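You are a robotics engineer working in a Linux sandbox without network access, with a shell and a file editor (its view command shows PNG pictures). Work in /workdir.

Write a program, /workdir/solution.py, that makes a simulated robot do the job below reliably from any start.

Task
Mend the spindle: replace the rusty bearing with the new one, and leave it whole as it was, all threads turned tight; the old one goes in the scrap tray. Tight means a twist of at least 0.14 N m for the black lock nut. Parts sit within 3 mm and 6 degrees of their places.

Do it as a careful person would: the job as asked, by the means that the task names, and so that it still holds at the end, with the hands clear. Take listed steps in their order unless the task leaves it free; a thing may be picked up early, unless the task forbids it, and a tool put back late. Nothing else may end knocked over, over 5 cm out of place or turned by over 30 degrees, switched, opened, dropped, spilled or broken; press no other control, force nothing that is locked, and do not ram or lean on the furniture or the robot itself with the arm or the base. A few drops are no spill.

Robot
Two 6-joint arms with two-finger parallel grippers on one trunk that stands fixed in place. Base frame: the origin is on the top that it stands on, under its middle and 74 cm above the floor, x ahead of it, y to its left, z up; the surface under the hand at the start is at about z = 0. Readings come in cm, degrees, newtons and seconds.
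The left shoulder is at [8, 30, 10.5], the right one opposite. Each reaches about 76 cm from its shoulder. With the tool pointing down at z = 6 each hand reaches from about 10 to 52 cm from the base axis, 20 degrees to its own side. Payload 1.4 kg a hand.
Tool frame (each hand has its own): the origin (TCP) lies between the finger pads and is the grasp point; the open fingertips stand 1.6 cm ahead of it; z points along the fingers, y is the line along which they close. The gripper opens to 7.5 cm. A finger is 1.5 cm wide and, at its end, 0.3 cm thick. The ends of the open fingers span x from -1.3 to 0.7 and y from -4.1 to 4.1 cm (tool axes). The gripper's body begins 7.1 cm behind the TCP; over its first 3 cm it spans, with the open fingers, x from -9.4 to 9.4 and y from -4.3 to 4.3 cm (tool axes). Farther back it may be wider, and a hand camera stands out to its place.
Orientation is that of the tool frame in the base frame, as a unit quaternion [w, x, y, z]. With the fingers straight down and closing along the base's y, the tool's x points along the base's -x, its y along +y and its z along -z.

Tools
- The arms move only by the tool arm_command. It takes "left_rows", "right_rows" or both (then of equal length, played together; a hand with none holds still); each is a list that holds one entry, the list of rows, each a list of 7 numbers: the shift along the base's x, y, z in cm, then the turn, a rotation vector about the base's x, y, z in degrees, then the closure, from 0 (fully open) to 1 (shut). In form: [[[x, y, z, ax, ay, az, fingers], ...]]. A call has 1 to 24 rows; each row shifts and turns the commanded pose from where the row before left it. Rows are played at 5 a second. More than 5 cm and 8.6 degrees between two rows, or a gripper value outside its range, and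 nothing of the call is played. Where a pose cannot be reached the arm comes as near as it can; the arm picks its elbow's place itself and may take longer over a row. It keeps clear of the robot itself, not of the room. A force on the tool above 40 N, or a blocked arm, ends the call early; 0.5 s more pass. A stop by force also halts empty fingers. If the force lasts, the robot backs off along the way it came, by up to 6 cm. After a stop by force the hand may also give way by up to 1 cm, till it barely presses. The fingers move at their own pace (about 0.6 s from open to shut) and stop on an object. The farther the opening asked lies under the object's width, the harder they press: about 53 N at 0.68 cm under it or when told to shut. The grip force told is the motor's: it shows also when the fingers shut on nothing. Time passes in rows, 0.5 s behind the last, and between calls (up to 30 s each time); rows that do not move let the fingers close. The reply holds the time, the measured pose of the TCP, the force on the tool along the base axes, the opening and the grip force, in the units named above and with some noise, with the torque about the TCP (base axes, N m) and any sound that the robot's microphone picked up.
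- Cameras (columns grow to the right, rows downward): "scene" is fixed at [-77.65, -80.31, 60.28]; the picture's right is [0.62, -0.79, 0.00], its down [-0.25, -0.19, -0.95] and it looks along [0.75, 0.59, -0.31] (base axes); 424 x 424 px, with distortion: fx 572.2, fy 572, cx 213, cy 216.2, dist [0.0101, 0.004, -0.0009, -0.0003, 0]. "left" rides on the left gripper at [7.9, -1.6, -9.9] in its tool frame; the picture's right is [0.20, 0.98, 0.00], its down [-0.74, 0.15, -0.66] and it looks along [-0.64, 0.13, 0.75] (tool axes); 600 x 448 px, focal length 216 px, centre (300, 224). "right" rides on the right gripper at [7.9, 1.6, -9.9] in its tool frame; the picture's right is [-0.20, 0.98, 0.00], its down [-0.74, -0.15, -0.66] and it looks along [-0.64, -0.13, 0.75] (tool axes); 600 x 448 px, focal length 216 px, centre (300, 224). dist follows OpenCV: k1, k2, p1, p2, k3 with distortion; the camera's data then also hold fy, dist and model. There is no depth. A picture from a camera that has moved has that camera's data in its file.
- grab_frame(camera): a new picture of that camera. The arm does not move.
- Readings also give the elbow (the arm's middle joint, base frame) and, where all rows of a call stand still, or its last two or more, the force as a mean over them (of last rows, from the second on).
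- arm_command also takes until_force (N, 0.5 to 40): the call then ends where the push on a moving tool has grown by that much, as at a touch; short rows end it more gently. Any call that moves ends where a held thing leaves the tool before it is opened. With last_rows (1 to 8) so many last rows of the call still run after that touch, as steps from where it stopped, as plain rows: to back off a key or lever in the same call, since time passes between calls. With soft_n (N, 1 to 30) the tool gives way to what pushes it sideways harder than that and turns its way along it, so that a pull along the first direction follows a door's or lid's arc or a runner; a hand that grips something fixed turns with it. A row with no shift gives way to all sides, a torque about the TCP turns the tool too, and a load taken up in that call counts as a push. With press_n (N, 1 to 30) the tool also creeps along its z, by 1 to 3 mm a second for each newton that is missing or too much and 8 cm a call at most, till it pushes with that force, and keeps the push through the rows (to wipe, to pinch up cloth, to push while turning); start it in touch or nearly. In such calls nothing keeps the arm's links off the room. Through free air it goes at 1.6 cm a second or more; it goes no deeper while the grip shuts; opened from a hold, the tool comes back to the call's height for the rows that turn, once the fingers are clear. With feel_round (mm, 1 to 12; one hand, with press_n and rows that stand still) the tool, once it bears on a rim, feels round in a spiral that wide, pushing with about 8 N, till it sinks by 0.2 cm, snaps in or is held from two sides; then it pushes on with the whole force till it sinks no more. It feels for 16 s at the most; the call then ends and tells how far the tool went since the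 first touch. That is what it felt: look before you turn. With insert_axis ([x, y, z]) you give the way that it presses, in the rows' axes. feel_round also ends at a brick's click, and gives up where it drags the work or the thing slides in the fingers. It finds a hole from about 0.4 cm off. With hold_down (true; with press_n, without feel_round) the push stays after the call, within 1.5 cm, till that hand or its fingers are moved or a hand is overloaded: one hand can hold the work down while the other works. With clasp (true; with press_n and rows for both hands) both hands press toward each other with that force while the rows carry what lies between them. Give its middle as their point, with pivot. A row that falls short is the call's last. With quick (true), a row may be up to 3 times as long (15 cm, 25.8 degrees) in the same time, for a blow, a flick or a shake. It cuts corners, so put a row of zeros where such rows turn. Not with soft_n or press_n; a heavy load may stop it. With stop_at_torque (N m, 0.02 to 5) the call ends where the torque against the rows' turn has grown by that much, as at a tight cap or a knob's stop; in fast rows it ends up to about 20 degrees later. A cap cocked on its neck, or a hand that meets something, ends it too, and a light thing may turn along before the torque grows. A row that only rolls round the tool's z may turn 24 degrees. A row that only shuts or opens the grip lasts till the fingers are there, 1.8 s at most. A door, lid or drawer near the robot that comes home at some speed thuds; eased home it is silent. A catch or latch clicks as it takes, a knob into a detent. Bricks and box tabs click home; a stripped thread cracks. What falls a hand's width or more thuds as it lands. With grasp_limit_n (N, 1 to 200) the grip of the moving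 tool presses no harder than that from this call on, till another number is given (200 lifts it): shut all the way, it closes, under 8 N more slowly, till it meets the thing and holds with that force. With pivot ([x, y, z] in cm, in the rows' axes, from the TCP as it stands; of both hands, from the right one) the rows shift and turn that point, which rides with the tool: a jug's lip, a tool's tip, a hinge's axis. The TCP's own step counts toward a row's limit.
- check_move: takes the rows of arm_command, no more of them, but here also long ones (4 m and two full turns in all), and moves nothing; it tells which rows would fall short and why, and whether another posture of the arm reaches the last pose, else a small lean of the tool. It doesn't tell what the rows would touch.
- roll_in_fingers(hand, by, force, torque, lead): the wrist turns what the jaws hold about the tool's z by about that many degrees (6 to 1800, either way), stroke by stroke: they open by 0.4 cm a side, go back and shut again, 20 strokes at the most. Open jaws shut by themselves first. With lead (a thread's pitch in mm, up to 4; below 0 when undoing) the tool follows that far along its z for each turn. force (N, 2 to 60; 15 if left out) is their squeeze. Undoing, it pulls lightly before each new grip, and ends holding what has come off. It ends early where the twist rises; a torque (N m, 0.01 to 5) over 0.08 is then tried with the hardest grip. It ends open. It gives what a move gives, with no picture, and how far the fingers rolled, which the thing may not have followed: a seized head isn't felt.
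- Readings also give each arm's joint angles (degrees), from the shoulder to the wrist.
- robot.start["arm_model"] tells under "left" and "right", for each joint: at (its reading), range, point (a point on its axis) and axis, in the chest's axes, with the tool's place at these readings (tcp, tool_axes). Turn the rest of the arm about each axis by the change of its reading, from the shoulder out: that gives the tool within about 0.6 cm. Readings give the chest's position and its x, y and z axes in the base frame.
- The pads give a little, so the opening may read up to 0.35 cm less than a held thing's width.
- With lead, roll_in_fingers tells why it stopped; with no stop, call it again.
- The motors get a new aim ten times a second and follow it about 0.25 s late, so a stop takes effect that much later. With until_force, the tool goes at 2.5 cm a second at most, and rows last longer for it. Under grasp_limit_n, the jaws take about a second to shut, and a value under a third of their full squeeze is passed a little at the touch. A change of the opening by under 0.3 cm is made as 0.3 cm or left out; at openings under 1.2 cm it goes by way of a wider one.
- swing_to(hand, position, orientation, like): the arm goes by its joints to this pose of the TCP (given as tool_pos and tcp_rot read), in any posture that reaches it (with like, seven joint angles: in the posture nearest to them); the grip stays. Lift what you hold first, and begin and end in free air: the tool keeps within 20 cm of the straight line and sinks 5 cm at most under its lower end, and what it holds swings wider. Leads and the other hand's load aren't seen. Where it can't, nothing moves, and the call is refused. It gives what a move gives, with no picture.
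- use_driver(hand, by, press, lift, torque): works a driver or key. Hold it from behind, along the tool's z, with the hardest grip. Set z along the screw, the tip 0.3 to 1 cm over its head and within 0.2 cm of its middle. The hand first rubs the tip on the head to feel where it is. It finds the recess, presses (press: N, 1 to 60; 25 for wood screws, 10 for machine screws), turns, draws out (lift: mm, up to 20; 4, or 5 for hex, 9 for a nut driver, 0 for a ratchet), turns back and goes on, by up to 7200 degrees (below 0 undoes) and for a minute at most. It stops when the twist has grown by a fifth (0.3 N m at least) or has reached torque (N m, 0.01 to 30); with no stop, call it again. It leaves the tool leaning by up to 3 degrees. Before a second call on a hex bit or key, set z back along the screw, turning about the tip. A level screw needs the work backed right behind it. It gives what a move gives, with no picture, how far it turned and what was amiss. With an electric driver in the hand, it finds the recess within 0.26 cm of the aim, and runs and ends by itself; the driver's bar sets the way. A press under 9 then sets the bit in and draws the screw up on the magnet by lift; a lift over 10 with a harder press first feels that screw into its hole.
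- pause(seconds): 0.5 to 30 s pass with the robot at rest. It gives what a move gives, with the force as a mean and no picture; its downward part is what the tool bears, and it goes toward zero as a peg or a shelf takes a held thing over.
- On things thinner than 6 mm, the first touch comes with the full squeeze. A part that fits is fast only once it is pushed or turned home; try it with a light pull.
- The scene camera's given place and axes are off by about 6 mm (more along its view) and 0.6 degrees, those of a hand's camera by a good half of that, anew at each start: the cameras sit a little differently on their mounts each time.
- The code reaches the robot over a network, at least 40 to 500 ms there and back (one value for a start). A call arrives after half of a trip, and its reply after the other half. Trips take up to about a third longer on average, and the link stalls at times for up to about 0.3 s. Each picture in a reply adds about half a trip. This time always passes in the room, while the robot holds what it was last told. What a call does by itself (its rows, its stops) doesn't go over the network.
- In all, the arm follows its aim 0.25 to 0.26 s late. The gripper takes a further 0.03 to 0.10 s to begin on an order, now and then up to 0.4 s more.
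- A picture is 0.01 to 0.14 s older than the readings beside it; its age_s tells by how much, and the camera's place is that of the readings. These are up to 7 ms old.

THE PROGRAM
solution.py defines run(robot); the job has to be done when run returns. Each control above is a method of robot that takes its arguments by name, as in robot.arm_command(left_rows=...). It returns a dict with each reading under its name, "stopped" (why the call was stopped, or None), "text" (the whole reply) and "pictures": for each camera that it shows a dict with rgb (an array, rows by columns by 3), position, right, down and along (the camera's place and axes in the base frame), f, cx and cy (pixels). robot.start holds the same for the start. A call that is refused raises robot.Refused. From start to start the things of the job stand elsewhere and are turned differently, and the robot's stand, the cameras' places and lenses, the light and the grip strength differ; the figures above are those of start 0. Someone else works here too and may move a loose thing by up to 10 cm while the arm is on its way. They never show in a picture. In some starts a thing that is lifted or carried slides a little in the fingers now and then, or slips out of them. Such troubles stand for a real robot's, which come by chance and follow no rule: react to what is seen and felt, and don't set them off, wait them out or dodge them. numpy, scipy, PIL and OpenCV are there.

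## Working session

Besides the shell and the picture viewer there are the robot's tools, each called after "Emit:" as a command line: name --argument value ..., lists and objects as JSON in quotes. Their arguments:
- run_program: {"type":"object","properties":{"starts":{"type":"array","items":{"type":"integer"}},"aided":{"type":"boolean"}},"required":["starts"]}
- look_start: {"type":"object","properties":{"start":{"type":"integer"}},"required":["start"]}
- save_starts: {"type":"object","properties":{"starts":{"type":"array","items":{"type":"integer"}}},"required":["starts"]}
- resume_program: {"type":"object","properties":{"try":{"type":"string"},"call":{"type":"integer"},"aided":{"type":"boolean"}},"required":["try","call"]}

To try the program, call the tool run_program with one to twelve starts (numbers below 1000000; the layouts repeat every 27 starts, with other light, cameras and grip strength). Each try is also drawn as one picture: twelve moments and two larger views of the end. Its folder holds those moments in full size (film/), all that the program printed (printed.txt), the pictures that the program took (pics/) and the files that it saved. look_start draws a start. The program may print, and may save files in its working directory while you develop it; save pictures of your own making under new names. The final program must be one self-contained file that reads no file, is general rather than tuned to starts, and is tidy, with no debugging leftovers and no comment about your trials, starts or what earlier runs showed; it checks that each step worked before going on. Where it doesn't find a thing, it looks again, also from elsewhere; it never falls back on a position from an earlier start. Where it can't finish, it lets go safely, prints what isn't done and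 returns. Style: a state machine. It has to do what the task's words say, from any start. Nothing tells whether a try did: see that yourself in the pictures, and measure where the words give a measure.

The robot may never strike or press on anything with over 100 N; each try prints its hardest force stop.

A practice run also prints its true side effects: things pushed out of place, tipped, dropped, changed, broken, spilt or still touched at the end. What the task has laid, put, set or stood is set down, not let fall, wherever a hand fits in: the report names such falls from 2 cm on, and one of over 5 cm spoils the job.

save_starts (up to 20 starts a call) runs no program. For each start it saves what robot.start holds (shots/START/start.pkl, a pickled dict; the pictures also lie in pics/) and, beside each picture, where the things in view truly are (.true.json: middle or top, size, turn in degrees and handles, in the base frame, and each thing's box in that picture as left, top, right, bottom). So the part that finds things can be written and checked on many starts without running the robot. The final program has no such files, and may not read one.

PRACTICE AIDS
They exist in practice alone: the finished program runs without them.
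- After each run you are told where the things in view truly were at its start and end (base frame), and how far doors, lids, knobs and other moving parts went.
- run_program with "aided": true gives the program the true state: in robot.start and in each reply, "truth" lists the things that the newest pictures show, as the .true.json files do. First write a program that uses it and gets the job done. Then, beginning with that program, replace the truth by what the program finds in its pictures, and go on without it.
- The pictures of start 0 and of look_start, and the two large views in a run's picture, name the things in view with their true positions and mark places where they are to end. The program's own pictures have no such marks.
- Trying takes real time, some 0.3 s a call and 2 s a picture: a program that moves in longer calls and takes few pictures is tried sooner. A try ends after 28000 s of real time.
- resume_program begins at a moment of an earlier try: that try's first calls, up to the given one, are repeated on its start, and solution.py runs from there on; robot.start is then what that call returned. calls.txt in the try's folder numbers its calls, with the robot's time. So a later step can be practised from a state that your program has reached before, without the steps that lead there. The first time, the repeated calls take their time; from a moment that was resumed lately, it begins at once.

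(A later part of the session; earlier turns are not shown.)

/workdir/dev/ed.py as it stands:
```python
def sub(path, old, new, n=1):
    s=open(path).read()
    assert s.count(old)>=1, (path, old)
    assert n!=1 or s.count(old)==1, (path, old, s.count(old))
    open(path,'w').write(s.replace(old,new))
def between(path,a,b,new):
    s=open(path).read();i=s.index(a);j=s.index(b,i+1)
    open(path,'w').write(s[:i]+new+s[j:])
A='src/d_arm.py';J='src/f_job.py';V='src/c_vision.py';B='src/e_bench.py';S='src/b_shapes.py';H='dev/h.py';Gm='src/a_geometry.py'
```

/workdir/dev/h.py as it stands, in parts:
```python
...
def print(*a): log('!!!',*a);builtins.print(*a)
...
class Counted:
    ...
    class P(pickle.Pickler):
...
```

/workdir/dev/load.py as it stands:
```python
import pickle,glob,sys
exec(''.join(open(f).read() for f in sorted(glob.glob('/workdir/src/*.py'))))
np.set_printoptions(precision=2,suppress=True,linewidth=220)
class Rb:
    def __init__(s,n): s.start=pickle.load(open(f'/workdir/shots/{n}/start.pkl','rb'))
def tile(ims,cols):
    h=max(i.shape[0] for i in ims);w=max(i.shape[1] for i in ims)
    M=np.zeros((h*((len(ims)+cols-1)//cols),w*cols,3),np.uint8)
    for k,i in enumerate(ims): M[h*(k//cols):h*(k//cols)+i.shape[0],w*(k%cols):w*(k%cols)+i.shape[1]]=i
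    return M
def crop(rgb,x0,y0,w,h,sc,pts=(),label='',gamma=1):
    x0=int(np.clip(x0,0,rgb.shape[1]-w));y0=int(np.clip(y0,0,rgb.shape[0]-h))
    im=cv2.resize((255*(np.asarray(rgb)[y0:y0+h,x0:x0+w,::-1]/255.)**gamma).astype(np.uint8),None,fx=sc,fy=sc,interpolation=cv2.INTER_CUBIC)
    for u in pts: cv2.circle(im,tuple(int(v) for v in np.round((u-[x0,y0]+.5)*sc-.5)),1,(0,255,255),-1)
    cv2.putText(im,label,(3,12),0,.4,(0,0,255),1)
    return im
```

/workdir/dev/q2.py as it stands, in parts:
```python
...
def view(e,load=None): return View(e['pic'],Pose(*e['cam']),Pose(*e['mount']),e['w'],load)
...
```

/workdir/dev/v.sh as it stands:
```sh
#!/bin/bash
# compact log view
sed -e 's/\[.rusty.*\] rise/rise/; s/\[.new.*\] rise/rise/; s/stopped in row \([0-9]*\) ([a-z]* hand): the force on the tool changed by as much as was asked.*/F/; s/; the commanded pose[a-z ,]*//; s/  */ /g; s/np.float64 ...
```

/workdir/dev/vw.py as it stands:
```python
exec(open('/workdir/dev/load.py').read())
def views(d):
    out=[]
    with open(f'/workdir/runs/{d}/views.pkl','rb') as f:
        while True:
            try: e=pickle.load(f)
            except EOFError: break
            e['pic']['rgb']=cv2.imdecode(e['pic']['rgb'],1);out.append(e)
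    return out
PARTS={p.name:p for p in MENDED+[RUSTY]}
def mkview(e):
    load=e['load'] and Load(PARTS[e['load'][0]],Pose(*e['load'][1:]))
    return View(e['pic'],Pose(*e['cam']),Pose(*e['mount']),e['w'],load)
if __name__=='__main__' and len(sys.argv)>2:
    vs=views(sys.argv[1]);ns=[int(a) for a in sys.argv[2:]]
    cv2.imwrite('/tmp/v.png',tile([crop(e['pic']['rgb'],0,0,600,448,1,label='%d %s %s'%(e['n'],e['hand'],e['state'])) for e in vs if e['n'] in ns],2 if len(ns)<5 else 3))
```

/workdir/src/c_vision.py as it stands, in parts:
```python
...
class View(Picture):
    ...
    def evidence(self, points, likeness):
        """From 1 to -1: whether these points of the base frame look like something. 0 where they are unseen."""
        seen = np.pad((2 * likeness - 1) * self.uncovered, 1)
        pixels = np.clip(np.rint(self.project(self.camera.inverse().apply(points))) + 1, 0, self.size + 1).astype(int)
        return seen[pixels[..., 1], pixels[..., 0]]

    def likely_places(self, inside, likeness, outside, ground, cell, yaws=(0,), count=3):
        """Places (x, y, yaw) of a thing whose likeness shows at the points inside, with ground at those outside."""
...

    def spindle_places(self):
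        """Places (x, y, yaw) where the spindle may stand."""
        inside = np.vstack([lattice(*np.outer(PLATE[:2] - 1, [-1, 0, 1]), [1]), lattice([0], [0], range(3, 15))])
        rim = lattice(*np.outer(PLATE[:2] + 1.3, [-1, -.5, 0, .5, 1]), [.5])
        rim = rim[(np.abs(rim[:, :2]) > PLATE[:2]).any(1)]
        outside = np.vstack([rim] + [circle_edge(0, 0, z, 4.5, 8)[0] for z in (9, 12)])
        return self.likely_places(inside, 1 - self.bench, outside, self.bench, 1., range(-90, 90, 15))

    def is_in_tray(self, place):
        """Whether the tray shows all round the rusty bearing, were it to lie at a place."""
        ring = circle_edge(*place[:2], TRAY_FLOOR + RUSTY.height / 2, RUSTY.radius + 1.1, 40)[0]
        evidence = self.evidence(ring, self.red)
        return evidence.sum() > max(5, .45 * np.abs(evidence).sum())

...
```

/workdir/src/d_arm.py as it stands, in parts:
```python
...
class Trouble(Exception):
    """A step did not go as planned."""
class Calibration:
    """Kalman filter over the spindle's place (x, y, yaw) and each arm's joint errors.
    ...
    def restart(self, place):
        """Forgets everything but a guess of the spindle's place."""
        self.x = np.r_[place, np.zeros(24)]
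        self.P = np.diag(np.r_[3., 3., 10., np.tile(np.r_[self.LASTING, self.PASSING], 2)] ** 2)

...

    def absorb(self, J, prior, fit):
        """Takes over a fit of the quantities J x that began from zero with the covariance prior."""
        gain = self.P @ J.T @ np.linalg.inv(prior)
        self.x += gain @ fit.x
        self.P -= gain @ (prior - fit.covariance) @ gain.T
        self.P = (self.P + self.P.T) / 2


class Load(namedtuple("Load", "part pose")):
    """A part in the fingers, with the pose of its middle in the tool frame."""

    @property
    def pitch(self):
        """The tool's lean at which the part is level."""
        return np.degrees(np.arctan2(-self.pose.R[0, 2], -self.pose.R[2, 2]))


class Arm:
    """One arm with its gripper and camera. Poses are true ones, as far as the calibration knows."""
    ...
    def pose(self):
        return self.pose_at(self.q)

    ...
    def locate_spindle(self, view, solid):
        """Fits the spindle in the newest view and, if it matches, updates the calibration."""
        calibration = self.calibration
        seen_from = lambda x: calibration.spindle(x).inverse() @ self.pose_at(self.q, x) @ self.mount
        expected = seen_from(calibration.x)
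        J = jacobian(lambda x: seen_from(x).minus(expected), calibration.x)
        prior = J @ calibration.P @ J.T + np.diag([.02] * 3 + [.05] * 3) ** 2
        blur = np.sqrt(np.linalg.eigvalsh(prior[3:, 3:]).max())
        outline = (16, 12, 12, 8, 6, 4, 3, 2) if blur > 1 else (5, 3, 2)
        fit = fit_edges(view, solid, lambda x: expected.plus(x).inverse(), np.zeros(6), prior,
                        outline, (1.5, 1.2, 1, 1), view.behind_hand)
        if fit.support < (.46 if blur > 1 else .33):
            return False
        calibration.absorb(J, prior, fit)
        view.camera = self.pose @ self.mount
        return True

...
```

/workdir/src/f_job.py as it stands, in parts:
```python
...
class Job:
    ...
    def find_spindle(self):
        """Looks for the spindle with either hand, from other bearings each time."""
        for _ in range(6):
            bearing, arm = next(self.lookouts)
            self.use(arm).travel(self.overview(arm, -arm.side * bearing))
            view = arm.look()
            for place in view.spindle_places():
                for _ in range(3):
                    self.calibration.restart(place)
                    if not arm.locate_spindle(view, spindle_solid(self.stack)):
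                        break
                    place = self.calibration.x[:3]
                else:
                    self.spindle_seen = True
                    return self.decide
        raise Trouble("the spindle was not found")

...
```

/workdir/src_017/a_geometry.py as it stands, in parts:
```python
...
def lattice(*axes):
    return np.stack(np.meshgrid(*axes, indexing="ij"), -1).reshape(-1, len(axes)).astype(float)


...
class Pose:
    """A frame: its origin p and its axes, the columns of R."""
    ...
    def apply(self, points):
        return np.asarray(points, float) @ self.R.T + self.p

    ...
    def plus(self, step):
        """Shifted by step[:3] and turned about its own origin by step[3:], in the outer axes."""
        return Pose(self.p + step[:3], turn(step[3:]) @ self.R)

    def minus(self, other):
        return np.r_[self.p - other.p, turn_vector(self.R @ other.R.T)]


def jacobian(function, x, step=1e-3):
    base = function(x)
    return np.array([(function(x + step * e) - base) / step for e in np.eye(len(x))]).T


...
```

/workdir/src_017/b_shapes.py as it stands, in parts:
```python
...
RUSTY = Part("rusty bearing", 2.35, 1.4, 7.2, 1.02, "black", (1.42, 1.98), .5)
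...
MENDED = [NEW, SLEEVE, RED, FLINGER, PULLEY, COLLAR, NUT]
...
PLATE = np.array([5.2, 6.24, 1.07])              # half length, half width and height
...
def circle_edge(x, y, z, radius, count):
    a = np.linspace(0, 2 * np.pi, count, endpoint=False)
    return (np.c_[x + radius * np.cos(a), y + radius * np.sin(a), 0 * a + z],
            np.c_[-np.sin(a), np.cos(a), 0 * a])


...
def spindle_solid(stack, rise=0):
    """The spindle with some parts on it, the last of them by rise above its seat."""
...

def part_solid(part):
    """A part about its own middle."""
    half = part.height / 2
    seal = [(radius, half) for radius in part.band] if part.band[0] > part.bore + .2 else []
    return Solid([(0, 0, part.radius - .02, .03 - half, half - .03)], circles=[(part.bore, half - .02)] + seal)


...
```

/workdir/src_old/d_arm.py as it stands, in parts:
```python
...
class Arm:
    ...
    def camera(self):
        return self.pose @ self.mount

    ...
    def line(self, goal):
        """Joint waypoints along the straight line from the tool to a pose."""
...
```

```bash
cd /workdir; dev/v.sh runs/020_start1019/log.txt | cut -c1-130 | head -40; echo; dev/v.sh runs/020_start41/log.txt | grep -B12 -A14 "missed the tooth" | cut -c1-190; echo;  dev/v.sh runs/020_start43/log.txt | grep -B12 -A14 "did not get round" | cut -c1-190; echo; dev/v.sh runs/020_start39/log.txt | grep -E "^==|STOP|plan" | cut -c1-150 | head -70
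```

```text
 mount left True
 mount right True
== retract call 0 t 0.0 left rise 0.00 load None cpu 0
== find_spindle call 6 t 14.6 left rise 0.00 load None cpu 0
frame keys ['stopped', 'text', 'taken', 'pictures']
 spindle 8 True sup 0.70/637 [-0.22 -3.6 0.21 7.03 0.78 1.47] S [11.88 4.47 -1.75]
 spindle 8 False sup 0.20/701 [-0.07 0.98 -0.48 2.1 1.35 -0.29] S [11.88 4.47 -1.75]
 spindle 8 False sup 0.06/277 [1.13 1.5 -0.02 -1.43 -1. -2.29] S [13.49 18.71 -30.]
 spindle 8 False sup 0.13/830 [-0.57 0.26 0.15 1.07 0.09 -0.64] S [-3.51 -8.29 -15.]
 spindle 11 False sup 0.41/683 [4.99 -0.05 0.48 1.14 3.98 0.83] S [15.26 2.17 -90.]
 spindle 11 True sup 0.83/663 [-1.47 -7.39 -0.34 2.54 -2.88 1.45] S [15.58 4.82 -0.8]
 spindle 11 True sup 0.82/663 [0.43 0.34 -0.37 2.62 -2.88 0.64] S [15.87 5.01 -1.02]
 spindle 11 True sup 0.82/663 [0.61 0.56 -0.37 2.63 -2.88 0.42] S [15.92 5.01 -1.11]
== calibrate call 11 t 26.7 right rise 0.00 load None cpu 2
 spindle 13 True sup 0.83/832 [-0.08 -0.03 -0.1 0.06 -0.04 0.16] S [16.01 5.21 -0.99]
 spindle 15 True sup 0.80/757 [0.06 0.12 0.06 -0.45 -0.35 -0.09] S [15.93 4.95 -0.88]
 spindle 17 True sup 0.74/669 [-0. 0.15 -0.14 -0.41 -0.37 -0.13] S [15.98 4.91 -0.84]
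 spindle 19 True sup 0.81/731 [0.15 0.04 0.01 0.33 -0.16 0.01] S [15.89 4.94 -0.67]
 tray [22.81 -25.49 0.4] -1 sup 0.22/90 None
== calibrate call 25 t 54.5 right rise 0.00 load None cpu 4
 spindle 28 False sup 0.10/786 [1.76 -0.57 -0.19 -1.99 -2.94 0.51] S [15.89 4.94 -0.67]
 spindle 30 False sup 0.15/690 [2.29 -0.09 -0.36 0.1 -1.99 1.06] S [15.89 4.94 -0.67]
 spindle 32 False sup 0.16/543 [1.8 -0.32 -0.42 -0.11 -2.22 -0.48] S [15.89 4.94 -0.67]
 spindle 34 False sup 0.08/750 [-0.01 0.09 0.13 0.16 0.03 0.17] S [15.89 4.94 -0.67]
!!! calibrate: the left arm could not be calibrated
== recover call 34 t 72.6 left rise 0.00 load None cpu 5
 slide 36 True 25 miss [-0. -0.01 -0.] tcp-S [-2.49 1.31 19.91] lag [0.12 -0.03 0.11] F [0.6 1.9 -2.4] w 7.51/0
== find_spindle call 36 t 77.1 left rise 0.00 load None cpu 5
 spindle 38 True sup 0.62/790 [1.77 -4.41 0.2 5.42 3.39 1.17] S [12.39 4.69 -0.66]
 spindle 38 False sup 0.25/789 [-0.21 -0.28 -0.03 3.63 4.53 0.65] S [12.39 4.69 -0.66]
 spindle 38 True sup 0.51/791 [1.69 -8.18 0.05 4.95 3.19 1.14] S [12.59 4.24 -0.59]
 spindle 38 True sup 0.65/790 [-0.45 0.37 0.25 5.56 3.5 0.59] S [12.07 4.95 -1.33]
 spindle 38 False sup 0.25/788 [-0.48 0.27 -0.04 3.14 4.21 0.03] S [12.07 4.95 -1.33]
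 spindle 38 False sup 0.09/264 [-0.08 2.16 0.04 0.4 -1.22 2.51] S [15.06 20.41 -45.]
 spindle 41 True sup 0.81/851 [-8.38 -1.56 -0.41 1.8 -3.62 -13.76] S [16.18 3.8 -0.98]
 spindle 41 True sup 0.81/851 [0.98 -1.01 -0.41 1.34 -3.81 0.25] S [16.08 5.12 -1.04]
 spindle 41 True sup 0.81/851 [0.83 0.31 -0.41 1.34 -3.81 0.19] S [16.06 5.15 -0.97]
== calibrate call 41 t 86.9 right rise 0.00 load None cpu 6
 spindle 43 True sup 0.80/833 [-0.01 0.03 -0.03 -0.12 -0.26 0.33] S [16.17 5.24 -0.93]
 spindle 45 True sup 0.80/757 [0.19 0.13 0.05 -0.35 -0.14 0.09] S [15.95 5.1 -0.39]

 slide 111 False 9 miss [0.29 -0.11 0.44] load [27.3 18.4 -0.05] lag [-0.48 0.11 0.] F [-0.7 0.6 0.1] w 3.00/44
 release load [27.3 18.4 -0.05] lag [-0.48 0.11 0.] F [-0.7 0.6 0.1] w 3.00/44 lag6 -0.0 Tz 0.03
 match 115 thrust collar [27.35 18.41 -0.03] from [27.3 18.4 -0.05] rate 0.86 sup 0.75/89 
== take_off call 115 t 226.4 left rise 0.00 load None cpu 7
 spindle 117 True sup 0.73/623 [0.04 0.01 -0.05 0.11 0.01 -0.12] S [15.77 -5.25 -0.09]
 shaft 117 toothed pulley [0. 0.08 12.15] rate 0.80 
 slide 118 True 15 miss [0.23 -0.53 -0.04] tcp-S [0.09 -0.03 16.2] lag [-0.44 0.32 -0.68] F [-1.6 3.3 -0.3] w 6.09/0
 spindle 119 True sup 0.69/627 [0.03 0.04 -0.06 0.14 -0.04 0.01] S [15.78 -5.25 -0.1]
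 settle 120 1 miss [0.16 -0.08 -0.2]
 slide 121 True 12 miss [0.08 -0.52 0.17] tcp-S [-0.06 -0.02 14.3] lag [-0.56 0.38 0.03] F [2.3 -3.4 2.] w 6.09/0
 settle 125 4 miss [0.11 0.1 -0.2]
 spans toothed pulley 4.68
!!! take_off: the fingers missed the toothed pulley
== recover call 127 t 243.7 left rise 0.00 load None cpu 8
 slide 129 True 25 miss [0.09 -0.45 0.18] tcp-S [-0.13 0.1 19.48] lag [-0.48 0.34 -0.22] F [-0.5 4.7 -3.7] w 6.78/0
== take_off call 129 t 248.2 left rise 0.00 load None cpu 8
 spindle 131 True sup 0.73/585 [0.03 -0.02 -0.04 0.01 0.07 0.12] S [15.78 -5.25 -0.11]
 shaft 131 toothed pulley [0. 0. 12.1] rate 0.81 
 slide 132 True 15 miss [0.1 -0.13 -0.06] tcp-S [-0.04 0.38 16.17] lag [-0.49 0.01 0.16] F [2.1 -4.2 2.2] w 6.09/0
 spindle 133 True sup 0.69/641 [0.12 0.04 -0.07 0.1 -0.08 0.05] S [15.78 -5.25 -0.11]
 settle 134 1 miss [0.17 -0.06 0.15]
 slide 135 True 12 miss [0.12 -0.11 0.01] tcp-S [-0.02 0.39 14.15] lag [-0.7 -0.01 0.08] F [1.9 -7.6 3.5] w 6.09/0
 settle 136 1 miss [0.09 -0.04 -0.]
 grip toothed pulley dw -0.22 [0.1 0. 1.33] pitch 25.3
 slide 138 True 14 miss [0.25 0.11 0.03] load-S [0.25 0.11 17.13] lag [-0.24 -0.13 -0.17] F [-2.1 3.7 -3.2] w 4.38/46
 held 139 True rate 0.78 sup 0.80/96 [0.13 -0.01 0.12 -1.73] p [-0.07 -0.01 1.28] pitch 23.6 load-S [0.29 -0.04 17.24] lag [-0.24 -0.13 -0.17] F [-2.1 3.7 -3.2] w 4.38/46 
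== park call 139 t 260.2 left rise 0.00 load toothed pulley cpu 8

 match 216 new bearing [20.31 16.08 -0.1] from [20.49 16.21 -0.14] rate 0.80 sup 0.73/190 
 STOP 217 None ["left hand out of reach, approached as far as the arm can: row 1 (row 1: the arm would meet the robot's body; short by 1.5 cm and 1.0 degrees)"]
 STOP 218 None ["left hand out of reach, approached as far as the arm can: row 1 (row 1: the arm would meet the robot's body; short by 1.7 cm and 2.0 degrees)"]
 STOP 219 None ["left hand out of reach, approached as far as the arm can: row 1 (row 1: the arm would meet the robot's body; short by 1.8 cm and 2.0 degrees)"]
 settle 219 3 miss [0.15 -0.09 1.36]
 STOP 220 None ["left hand out of reach, approached as far as the arm can: row 2 (row 2: the arm would meet the robot's body; short by 0.3 cm and 0.0 degrees)"]
 slide 220 False 12 miss [0.15 -0.09 3.16] tcp [20.09 16.35 5.2] lag [0. 0. 0.] F [-0.3 0.1 3.] w 6.53/0
 STOP 221 None ["left hand out of reach, approached as far as the arm can: row 1 (row 1: the arm would meet the robot's body; short by 1.4 cm and 1.0 degrees)"]
 STOP 222 None ["left hand out of reach, approached as far as the arm can: row 1 (row 1: the arm would meet the robot's body; short by 1.4 cm and 1.0 degrees)"]
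 STOP 223 None ["left hand out of reach, approached as far as the arm can: row 1 (row 1: the arm would meet the robot's body; short by 1.5 cm and 1.0 degrees)"]
 STOP 224 None ["left hand out of reach, approached as far as the arm can: row 1 (row 1: the arm would meet the robot's body; short by 1.4 cm and 1.0 degrees)"]
 settle 224 4 miss [0.15 -0.1 3.15]
!!! pick: the fingers did not get round the new bearing
== recover call 224 t 394.2 left [] rise 0.00 load None cpu 15
 slide 226 True 25 miss [-0. 0. -0.01] tcp [20.08 16.33 5.18] lag [0.01 0.01 0.01] F [1. -0.4 2.2] w 7.31/0
== pick call 226 t 396.9 left [] rise 0.00 load None cpu 15
 plan (25, (-30.0)) call 229
 match 231 new bearing [20.31 16.16 -0.18] from [20.31 16.08 -0.1] rate 0.84 sup 0.76/190 
 match 233 new bearing [20.3 16.12 -0.17] from [20.31 16.16 -0.18] rate 0.82 sup 0.66/190 
 settle 234 1 miss [-0.04 0.06 -0.14]
 slide 235 True 12 miss [0.01 0.02 -0.15] tcp [20.17 16.64 1.81] lag [-0.05 0.18 -0.21] F [-0.3 1.2 2.5] w 6.53/0
 settle 239 4 miss [-0.08 -0.06 0.07]
 grip new bearing dw -0.18 [0.17 0. 1.57] pitch 25.5
 held 242 True rate 0.81 sup 0.70/177 [0.05 0.01 0.05 0.41] p [0.1 0.01 1.54] pitch 25.9 load [20.07 16.28 2.47] lag [0.22 -0.13 0.68] F [-0.1 0.6 -3.5] w 4.52/52 
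== put_on call 242 t 413.7 left [] rise 0.00 load new bearing cpu 16
 spindle 244 True sup 0.73/467 [0.01 0.02 -0.04 0.21 -0.08 -0.09] S [14.14 5.47 0.54]
 held 244 True rate 0.77 sup 0.73/177 [-0.02 -0. 0.01 0.19] p [0.11 0.01 1.51] pitch 26.1 load-S [-0.04 0.22 16.7] lag [0.15 -0.48 0.42] F [-1.5 4.2 -6.4] w 4.52/52 

== retract call 0 t 0.0 left rise 0.00 load None cpu 0
== find_spindle call 6 t 13.6 left rise 0.00 load None cpu 1
== calibrate call 8 t 17.2 left rise 0.00 load None cpu 1
== calibrate call 22 t 40.5 left rise 0.00 load None cpu 4
== find_tray call 37 t 71.3 right rise 0.00 load None cpu 7
== find_part call 43 t 84.8 right rise 0.00 load None cpu 9
== unscrew call 60 t 125.4 left rise 0.00 load None cpu 14
== take_off call 95 t 236.8 left rise 0.90 load None cpu 15
== park call 104 t 247.9 left rise 0.00 load lock nut cpu 16
 plan (array([26., 16., 0.]), (0.0)) call 105
== take_off call 113 t 264.4 left rise 0.00 load None cpu 17
== park call 123 t 280.5 left rise 0.00 load thrust collar cpu 17
 plan (array([27.5, 43. , 0.]), (0.0)) call 124
== take_off call 132 t 299.1 left rise 0.00 load None cpu 18
== park call 142 t 318.3 left rise 0.00 load toothed pulley cpu 18
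 plan (array([22., 49., 0.]), (0.0)) call 143
== take_off call 153 t 339.7 left rise 0.00 load None cpu 19
== park call 166 t 363.5 left rise 0.00 load flinger ring cpu 20
 plan (array([27. , 8.5, 0.]), (0.0)) call 167
== take_off call 175 t 380.4 left rise 0.00 load None cpu 21
== park call 186 t 401.3 left rise 0.00 load red bearing cpu 21
 plan (array([15.5, 53. , 0.]), (0.0)) call 187
== take_off call 198 t 424.4 left rise 0.00 load None cpu 22
== park call 208 t 447.7 left rise 0.00 load spacer sleeve cpu 23
 plan (array([30. , 50.5, 0.]), (0.0)) call 209
== take_off call 218 t 467.7 left rise 0.00 load None cpu 23
== scrap call 227 t 491.1 right [] rise 0.00 load rusty bearing cpu 24
 plan (array([0. , 0. , 0.4]), (-20.0)) call 229
== pick call 239 t 511.3 right [] rise 0.00 load None cpu 25
 plan (-12, (35.0)) call 271
== park call 281 t 542.8 left [] rise 0.00 load new bearing cpu 27
 plan (array([29. , 23.5, 0.]), (0.0)) call 282
== pick call 291 t 561.9 left [] rise 0.00 load None cpu 28
 plan (25, (0.0)) call 292
== put_on call 301 t 575.4 left [] rise 0.00 load new bearing cpu 29
== pick call 320 t 608.4 left rise 0.00 load None cpu 30
 plan (25, (0.0)) call 321
== put_on call 337 t 634.5 left rise 0.00 load spacer sleeve cpu 31
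== pick call 362 t 676.2 left rise 0.00 load None cpu 31
 plan (25, (0.0)) call 363
== put_on call 373 t 694.5 left rise 0.00 load red bearing cpu 32
== pick call 389 t 724.5 left rise 0.00 load None cpu 34
 plan (25, (0.0)) call 390
== put_on call 399 t 739.5 left rise 0.00 load flinger ring cpu 34
== pick call 414 t 763.5 left rise 0.00 load None cpu 35
 plan (25, (0.0)) call 415
== put_on call 425 t 781.3 left rise 0.00 load toothed pulley cpu 36
== pick call 440 t 808.0 left rise 0.00 load None cpu 37
 plan (25, (0.0)) call 441
== put_on call 450 t 824.6 left rise 0.00 load thrust collar cpu 37
== pick call 466 t 849.7 left rise 0.00 load None cpu 38
 plan (25, (0.0)) call 467
== put_on call 480 t 869.9 left rise 0.00 load lock nut cpu 38
== screw call 491 t 886.5 left rise 0.90 load None cpu 39
 STOP 527 stopped in row 3 (left hand): the torque grew by the amount asked[]
== tighten call 530 t 1024.3 left rise 0.00 load None cpu 40
== finish call 542 t 1043.9 left rise 0.00 load None cpu 40
```

```bash
cd /workdir && export OMP_NUM_THREADS=1 OPENBLAS_NUM_THREADS=1 && ls runs/020_start39/film runs/020_start39 | head -40 | tr '\n' ' '; python3 - <<'E'
exec(open('/workdir/dev/vw.py').read().split("if __name__")[0])
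print([(e['n'],e['hand'][0],e['state'][:6]) for e in views('020_start39')][:60])
E
dev/v.sh runs/020_start39/log.txt | sed -n 1,50p | cut -c1-150
```

```text
runs/020_start39: calls.txt ck_104.pkl ck_113.pkl ck_123.pkl ck_132.pkl ck_142.pkl ck_153.pkl ck_166.pkl ck_175.pkl ck_186.pkl ck_198.pkl ck_208.pkl ck_218.pkl ck_22.pkl ck_227.pkl ck_239.pkl ck_281.pkl ck_291.pkl ck_301.pkl ck_320.pkl ck_337.pkl ck_362.pkl ck_37.pkl ck_373.pkl ck_389.pkl ck_399.pkl ck_414.pkl ck_425.pkl ck_43.pkl ck_440.pkl ck_450.pkl ck_466.pkl ck_480.pkl ck_491.pkl ck_542.pkl ck_6.pkl ck_60.pkl ck_8.pkl ck_95.pkl [(8, 'l', 'find_s'), (10, 'l', 'calibr'), (12, 'l', 'calibr'), (14, 'l', 'calibr'), (16, 'l', 'calibr'), (18, 'l', 'calibr'), (20, 'l', 'calibr'), (22, 'l', 'calibr'), (25, 'r', 'calibr'), (27, 'r', 'calibr'), (29, 'r', 'calibr'), (31, 'r', 'calibr'), (33, 'r', 'calibr'), (35, 'r', 'calibr'), (37, 'r', 'calibr'), (39, 'r', 'find_t'), (41, 'r', 'find_t'), (43, 'r', 'find_t'), (44, 'r', 'find_p'), (46, 'r', 'find_p'), (48, 'r', 'find_p'), (50, 'r', 'find_p'), (52, 'r', 'find_p'), (55, 'r', 'find_p'), (58, 'l', 'find_p'), (60, 'l', 'find_p'), (62, 'l', 'unscre'), (65, 'l', 'unscre'), (72, 'l', 'unscre'), (80, 'l', 'unscre'), (88, 'l', 'unscre'), (93, 'l', 'unscre'), (97, 'l', 'take_o'), (99, 'l', 'take_o'), (104, 'l', 'take_o'), (107, 'l', 'park'), (113, 'l', 'park'), (115, 'l', 'take_o'), (117, 'l', 'take_o'), (123, 'l', 'take_o'), (126, 'l', 'park'), (132, 'l', 'park'), (135, 'l', 'take_o'), (137, 'l', 'take_o'), (142, 'l', 'take_o'), (146, 'l', 'park'), (153, 'l', 'park'), (156, 'l', 'take_o'), (158, 'l', 'take_o'), (166, 'l', 'take_o'), (169, 'l', 'park'), (175, 'l', 'park'), (177, 'l', 'take_o'), (179, 'l', 'take_o'), (186, 'l', 'take_o'), (190, 'l', 'park'), (198, 'l', 'park'), (201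, 'l', 'take_o'), (203, 'l', 'take_o'), (208, 'l', 'take_o')]
 mount left True
 mount right True
== retract call 0 t 0.0 left rise 0.00 load None cpu 0
== find_spindle call 6 t 13.6 left rise 0.00 load None cpu 1
frame keys ['stopped', 'text', 'taken', 'pictures']
 spindle 8 True sup 0.71/761 [-0.96 -0.84 0.11 -0.21 0.45 1.64] S [14.05 4.22 -1.54]
 spindle 8 True sup 0.71/761 [-0.15 0.01 0.12 -0.19 0.43 0.11] S [14.07 4.23 -1.56]
 spindle 8 True sup 0.71/761 [-0.11 0.03 0.12 -0.21 0.44 0.08] S [14.07 4.22 -1.55]
== calibrate call 8 t 17.2 left rise 0.00 load None cpu 1
 spindle 10 True sup 0.72/800 [0.02 0.05 -0.02 0.15 0.07 -0.05] S [14.16 4.29 -0.79]
 spindle 12 True sup 0.71/766 [-0.03 -0.1 0. 0.17 -0. -0.25] S [14.27 4.42 0.05]
 spindle 14 True sup 0.68/605 [0.13 -0.1 -0.05 0.15 -0.02 0.27] S [14.14 4.42 -0.24]
 spindle 16 True sup 0.72/763 [-0.14 -0.07 -0.03 0.13 -0.05 -0.22] S [14.3 4.34 -0.09]
== calibrate call 22 t 40.5 left rise 0.00 load None cpu 4
 spindle 25 True sup 0.81/709 [2.33 -2.14 -0.15 -5.48 -1.64 3.51] S [13.38 4.27 -2.08]
 spindle 27 True sup 0.78/718 [0.38 -0.04 -0.15 -0.44 -0.38 0.12] S [13.52 4.35 -1.72]
 spindle 29 True sup 0.72/655 [-0.13 0.11 -0.19 -0.11 -0.07 0.12] S [13.47 4.43 -1.79]
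 spindle 31 True sup 0.73/716 [0.16 -0. 0.05 -0.01 -0.32 0.1] S [13.43 4.42 -1.88]
== find_tray call 37 t 71.3 right rise 0.00 load None cpu 7
 tray [18.79 -26.28 0.33] -1 sup 0.98/82 None
== find_part call 43 t 84.8 right rise 0.00 load None cpu 9
 match 60 new bearing [13.65 23.71 -0.15] from [13.82 23.38 0.] rate 0.98 sup 0.89/182 
== unscrew call 60 t 125.4 left rise 0.00 load None cpu 14
 spindle 62 True sup 0.70/707 [0.01 -0.08 0.01 0.15 -0.03 0.15] S [13.42 4.47 -1.84]
 settle 63 1 miss [-0.05 -0.02 -0.03]
 slide 64 True 15 miss [-0.1 0.2 0.03] tcp-S [-0.1 0.2 15.83] lag [-0.08 0.23 -0.33] F [-0.2 -0.1 1.5] w 5.78/0
 spindle 65 True sup 0.70/705 [0.04 -0.11 -0.03 -0.18 -0.06 -0.1] S [13.41 4.51 -1.82]
 shaft 65 lock nut [0. 0. 14.6] rate 0.73 
 settle 66 0 miss [-0.01 0.15 -0.14]
 stroke 220 True rise 0.09 tcp-S [-0.28 0.2 15.72] lag [0.11 0.23 0.11] F [1.9 -5.4 1.7] w 3.70/50 Tz -0.11
 settle 68 0 miss [0.1 0.1 -0.05]
 stroke 220 True rise 0.18 tcp-S [-0.38 0.11 15.78] lag [-0.02 0.2 0.19] F [1.6 -2.8 1.] w 3.60/46 Tz -0.1
 settle 70 0 miss [0.04 -0.04 -0.07]
 stroke 220 True rise 0.28 tcp-S [-0.29 0.18 15.77] lag [-0.11 0.13 0.27] F [1.5 -2.7 1.] w 3.63/36 Tz -0.07
 spindle 72 True sup 0.67/685 [0.07 -0.27 -0.05 -0.1 -0.22 0.09] S [13.34 4.56 -1.7]
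 shaft 72 lock nut [-0.08 0. 14.95] rate 0.51 
 settle 74 1 miss [-0.05 0.06 -0.15]
 stroke 220 True rise 0.44 tcp-S [-0.17 0.04 15.93] lag [0. 0.38 0.19] F [1.8 -3.2 0.4] w 3.70/43 Tz -0.09
 settle 76 0 miss [0.08 -0.01 -0.15]
 stroke 220 True rise 0.53 tcp-S [-0.17 0.01 15.98] lag [-0.23 0.31 0.28] F [1.4 -2.6 0.6] w 3.60/32 Tz -0.06
 settle 78 0 miss [0.05 0.03 -0.17]
 stroke 220 True rise 0.63 tcp-S [-0.17 0.03 16.01] lag [-0.22 0.29 0.34] F [4.4 -6.1 2.5] w 3.63/32 Tz -0.12
 spindle 80 True sup 0.68/700 [-0.05 -0.12 -0.03 -0.01 -0.2 -0.05] S [13.32 4.58 -1.64]
 shaft 80 lock nut [0. 0. 15.2] rate 0.56 
 settle 82 1 miss [-0.1 0.1 -0.04]
 stroke 220 True rise 0.69 tcp-S [-0.14 0.06 16.2] lag [-0.04 0.37 0.14] F [1. 0.4 -0.4] w 3.70/43 Tz -0.08
 settle 84 0 miss [0.06 -0.04 -0.12]
 stroke 220 True rise 0.78 tcp-S [-0.23 -0. 16.25] lag [-0.17 0.32 0.23] F [1.6 -2.7 1.7] w 3.63/37 Tz -0.01
 settle 86 0 miss [0.11 -0.07 -0.09]
 stroke 220 True rise 0.87 tcp-S [-0.24 -0.01 16.31] lag [-0.16 0.33 0.25] F [1.8 -3.2 1.1] w 3.60/32 Tz -0.06
```

View /workdir/runs/020_start39/film.png

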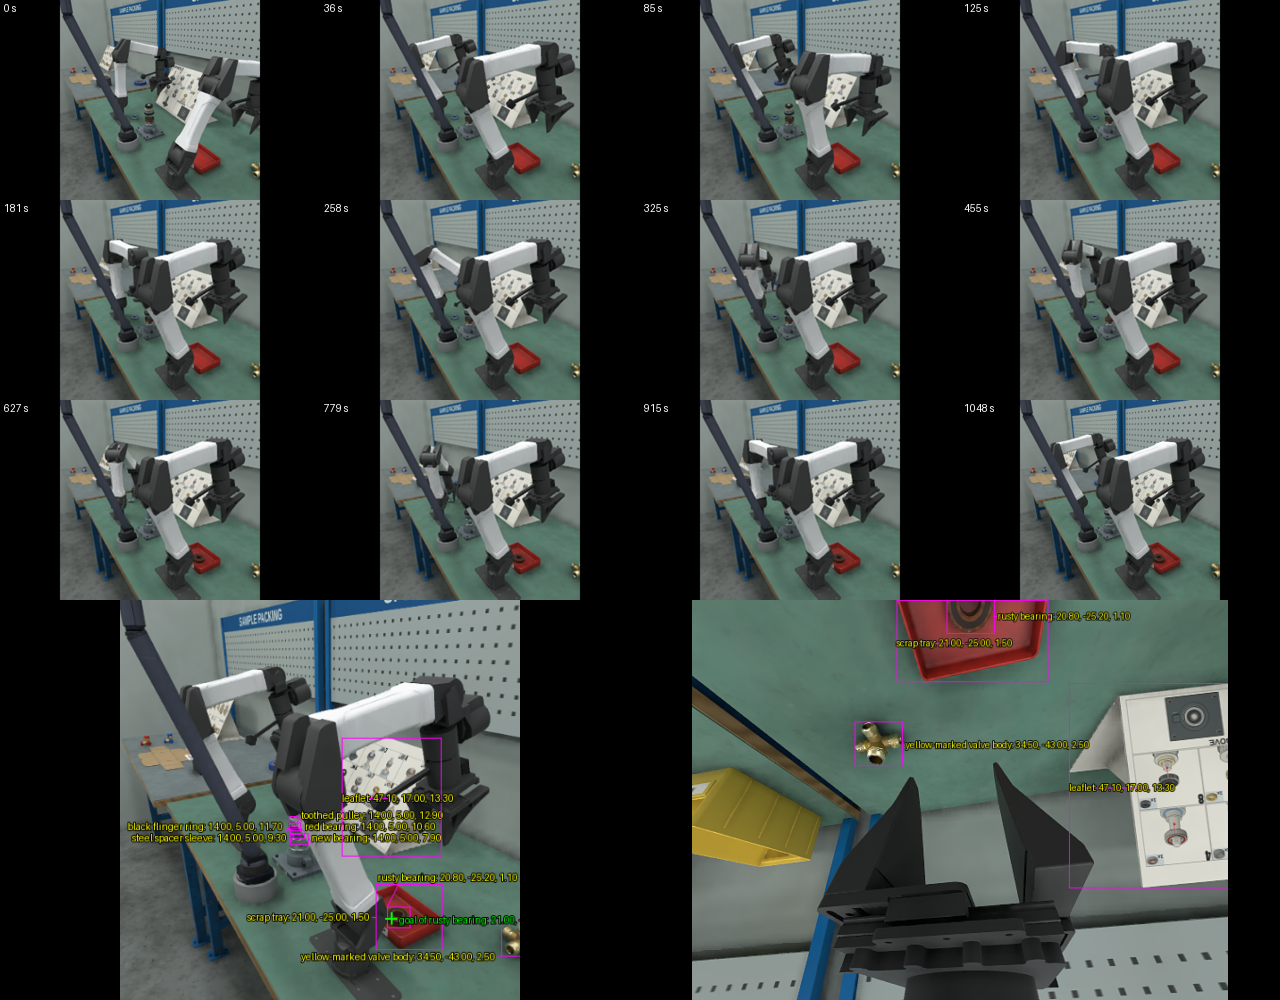

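```bash
cd /workdir && export OMP_NUM_THREADS=1 OPENBLAS_NUM_THREADS=1 && ls runs/020_start39/film* | tr '\n' ' '; python3 - <<'E'
exec(open('/workdir/dev/vw.py').read().split("if __name__")[0])
fs=sorted(glob.glob('runs/020_start39/film/*'))
ims=[cv2.imread(f) for f in fs if 'scene' in f or True]
print([(f.split('/')[-1],i.shape) for f,i in zip(fs,ims) if i is not None])
ims=[cv2.resize(i[130:290,210:370],None,fx=2,fy=2) for i in ims if i is not None and i.shape[0]==424][:12]
for i in ims:
    for x in range(0,320,40): cv2.line(i,(x,0),(x,319),(0,255,255),1)
cv2.imwrite('/tmp/v.png',tile(ims,4))
E
```

```text
runs/020_start39/film.png  runs/020_start39/film: 00_0s.png 01_36s.png 02_85s.png 03_125s.png 04_181s.png 05_258s.png 06_325s.png 07_455s.png 08_627s.png 09_779s.png 10_915s.png 11_1048s.png [('00_0s.png', (400, 640, 3)), ('01_36s.png', (400, 640, 3)), ('02_85s.png', (400, 640, 3)), ('03_125s.png', (400, 640, 3)), ('04_181s.png', (400, 640, 3)), ('05_258s.png', (400, 640, 3)), ('06_325s.png', (400, 640, 3)), ('07_455s.png', (400, 640, 3)), ('08_627s.png', (400, 640, 3)), ('09_779s.png', (400, 640, 3)), ('10_915s.png', (400, 640, 3)), ('11_1048s.png', (400, 640, 3))]Traceback (most recent call last):
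  File "<stdin>", line 8, in <module>
  File "<string>", line 7, in tile
ValueError: max() iterable argument is empty
```

View /tmp/v.png

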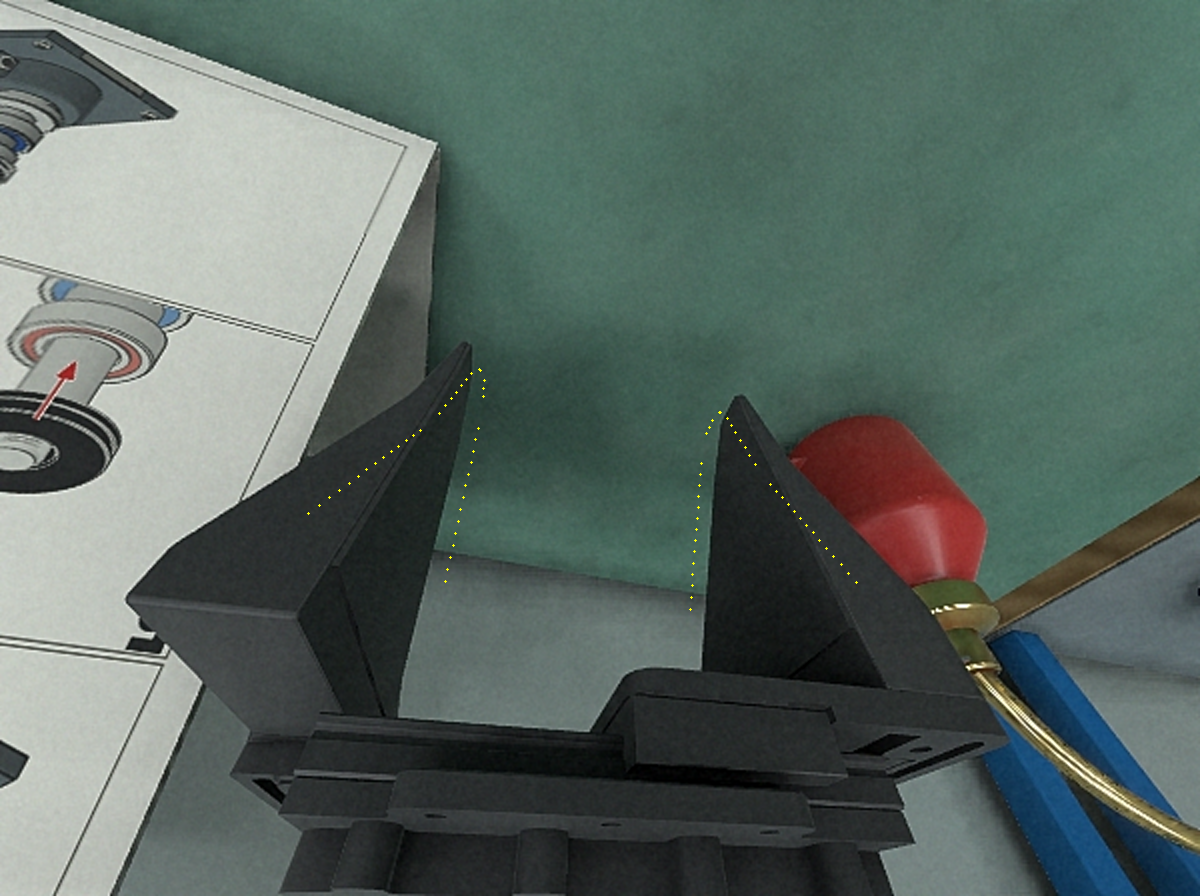

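```bash
cd /workdir && export OMP_NUM_THREADS=1 OPENBLAS_NUM_THREADS=1 && python3 - <<'E'
exec(open('/workdir/dev/vw.py').read().split("if __name__")[0])
fs=sorted(glob.glob('runs/020_start39/film/*'))
ims=[cv2.imread(f) for f in fs]
ref=ims[-1].astype(float)
for f,i in zip(fs,ims): print(f[-12:], '%.1f'%np.abs(i[190:255,385:425].astype(float)-ref[190:255,385:425]).mean(), end='; ')
ims=[cv2.resize(i[130:270,330:470],None,fx=2,fy=2) for i in ims]
for i in ims:
    for x in range(0,280,40): cv2.line(i,(x,0),(x,319),(0,255,255),1)
cv2.imwrite('/tmp/v.png',tile(ims,4))
E
```

```text
lm/00_0s.png 75.1; m/01_36s.png 32.3; m/02_85s.png 53.1; /03_125s.png 17.4; /04_181s.png 19.1; /05_258s.png 17.9; /06_325s.png 17.9; /07_455s.png 17.8; /08_627s.png 6.8; /09_779s.png 5.8; /10_915s.png 7.4; 11_1048s.png 0.0; 
```

View /tmp/v.png

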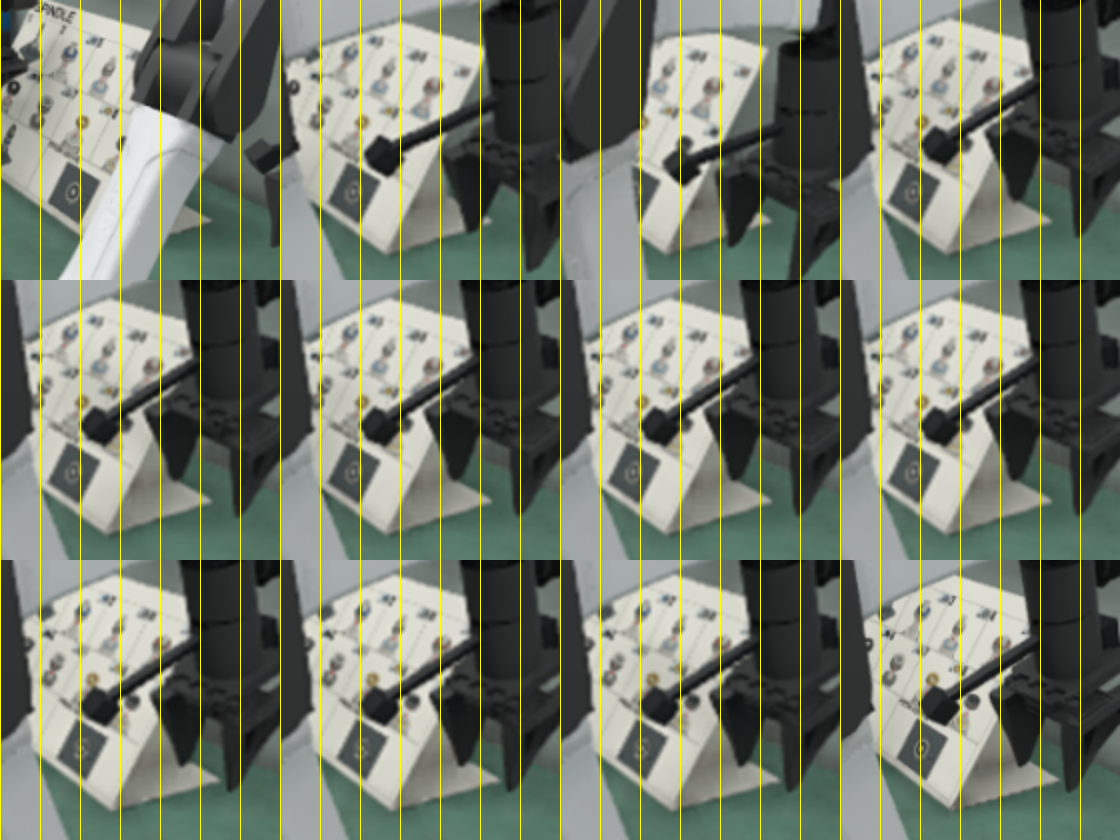

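```bash
cd /workdir && export OMP_NUM_THREADS=1 OPENBLAS_NUM_THREADS=1 && cp -r src src_020 && python3 - <<'E'
exec(open('dev/ed.py').read())
between(A,'''    def absorb(self, J, prior, fit):''','''class Load(''','''    def spread(self, J):
        """The covariance of a camera's pose that changes with the state as J tells."""
        return J @ self.P @ J.T + np.diag([.02] * 3 + [.05] * 3) ** 2

    def absorb(self, observed, prior, fit):
        """Takes over a fit of the pose observed(x) that began from zero with the covariance prior."""
        inverse, x = np.linalg.inv, self.x
        firmness, pull = inverse(fit.covariance) - inverse(prior), inverse(fit.covariance) @ fit.x
        for _ in range(3):
            J = jacobian(observed, x)
            before = self.spread(J)
            after, gain = inverse(inverse(before) + firmness), self.P @ J.T @ inverse(before)
            x = self.x + gain @ after @ (pull - firmness @ (observed(x) + J @ (self.x - x)))
        self.x, self.P = x, self.P - gain @ (before - after) @ gain.T
        self.P = (self.P + self.P.T) / 2


''')
between(A,'''        J = jacobian(lambda x: seen_from(x).minus(expected), calibration.x)''','''        view.camera = self.pose @ self.mount
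        return True''','''        observed, place = lambda x: seen_from(x).minus(expected), lambda step: expected.plus(step).inverse()
        prior = calibration.spread(jacobian(observed, calibration.x))
        begins, outline, least = [np.zeros(6)], (5, 3, 2), .33
        if np.linalg.eigvalsh(prior[3:, 3:]).max() > 1:
            steps = np.random.default_rng(0).multivariate_normal(np.zeros(6), 3 * prior, 3000)
            begins += sorted(steps, key=lambda step: -view.spindle_evidence(view.camera @ place(step)))[:6]
            outline, least = (16, 12, 12, 8, 6, 4, 3, 2), .46
        fit = max((fit_edges(view, solid, place, np.zeros(6), prior, outline, (1.5, 1.2, 1, 1), view.behind_hand, begin)
                   for begin in begins), key=lambda fit: fit.support)
        if fit.support < least:
            return False
        calibration.absorb(observed, prior, fit)
''')
between(V,'''    def spindle_places(self):''','''    def is_in_tray''','''    def spindle_places(self):
        """Places (x, y, yaw) where the spindle may stand."""
        return self.likely_places(IN_SPINDLE, self.things, BY_SPINDLE, self.bench, 1., range(-90, 90, 15))

    def spindle_evidence(self, pose):
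        """How well the spindle's outline would match, were it to stand at a pose."""
        return (self.evidence(pose.apply(IN_SPINDLE), self.things).mean()
                + self.evidence(pose.apply(BY_SPINDLE), self.bench).mean())

''')
sub(S,'''def part_solid(part):''','''def spindle_probes():
    """Points well inside the spindle, and points a little outside it."""
    inside = np.vstack([lattice(*np.outer(PLATE[:2] - 1, [-1, 0, 1]), [1]), lattice([0], [0], range(3, 15))])
    rim = lattice(*np.outer(PLATE[:2] + 1.3, [-1, -.5, 0, .5, 1]), [.5])
    rim = rim[(np.abs(rim[:, :2]) > PLATE[:2]).any(1)]
    return inside, np.vstack([rim] + [circle_edge(0, 0, z, 4.5, 8)[0] for z in (9, 12)])


def part_solid(part):''')
between(V,'''    def spindle_places(self):''','''    def is_in_tray''','''    def spindle_places(self):
        """Places (x, y, yaw) where the spindle may stand."""
        inside, outside = spindle_probes()
        return self.likely_places(inside, 1 - self.bench, outside, self.bench, 1., range(-90, 90, 15))

    def spindle_evidence(self, poses):
        """How well the spindle's outline would match at each of some poses in the camera's frame."""
        inside, outside = (self.evidence(self.camera.apply([pose.apply(points) for pose in poses]), self.bench).mean(1)
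                           for points in spindle_probes())
        return outside - inside

''')
sub(A,"begins += sorted(steps, key=lambda step: -view.spindle_evidence(view.camera @ place(step)))[:6]","begins += list(steps[view.spindle_evidence(list(map(place, steps))).argsort()[-6:]])")
between(J,'''                for _ in range(3):
                    self.calibration.restart(place)''','''        raise Trouble("the spindle was not found")''','''                self.calibration.restart(place)
                if arm.locate_spindle(view, spindle_solid(self.stack)):
                    self.spindle_seen = True
                    return self.decide
''')
E
cat > dev/q10.py <<'E'
exec(open('/workdir/dev/vw.py').read().split("if __name__")[0])
import os,time
_f=fit_edges;L=[]
def fit_edges(*a,**k): r=_f(*a,**k);L.append(r);return r
FULL=spindle_solid([RUSTY]+MENDED[1:])
def setup(e,n):
    c=Calibration();rb=Rb(n);a=Arm(rb,e['hand'],c);a.q=e['q'];a.mount=Pose(*e['mount']);return c,a
if sys.argv[1]=='a':
  for run in sorted(glob.glob('runs/0[12][670]_start*')):
    s=os.path.basename(run);n=int(s.split('start')[1])
    if not os.path.exists('shots/%d'%n): n=n%27
    for e in [e for e in views(s) if e['state']=='find_spindle'][:4]:
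        c,a=setup(e,n);v=mkview(e);v.camera=a.pose@a.mount;out=[]
        for place in v.spindle_places():
            c.restart(place);L.clear();t=time.time();ok=a.locate_spindle(v,FULL)
            out.append('%s %s%s'%(' '.join('%.0f'%(100*f.support) for f in L),'OK' if ok else '',c.x[:3].round(1) if ok else ''))
            if ok: break
        print(s,e['n'],e['hand'][0],' | '.join(out),'%.1fs'%(time.time()-t),flush=True)
E
python3 dev/q10.py a
```

```text
Traceback (most recent call last):
  File "/workdir/dev/q10.py", line 12, in <module>
    for e in [e for e in views(s) if e['state']=='find_spindle'][:4]:
                         ~~~~~^^^
  File "<string>", line 4, in views
FileNotFoundError: [Errno 2] No such file or directory: '/workdir/runs/010_start0/views.pkl'
```

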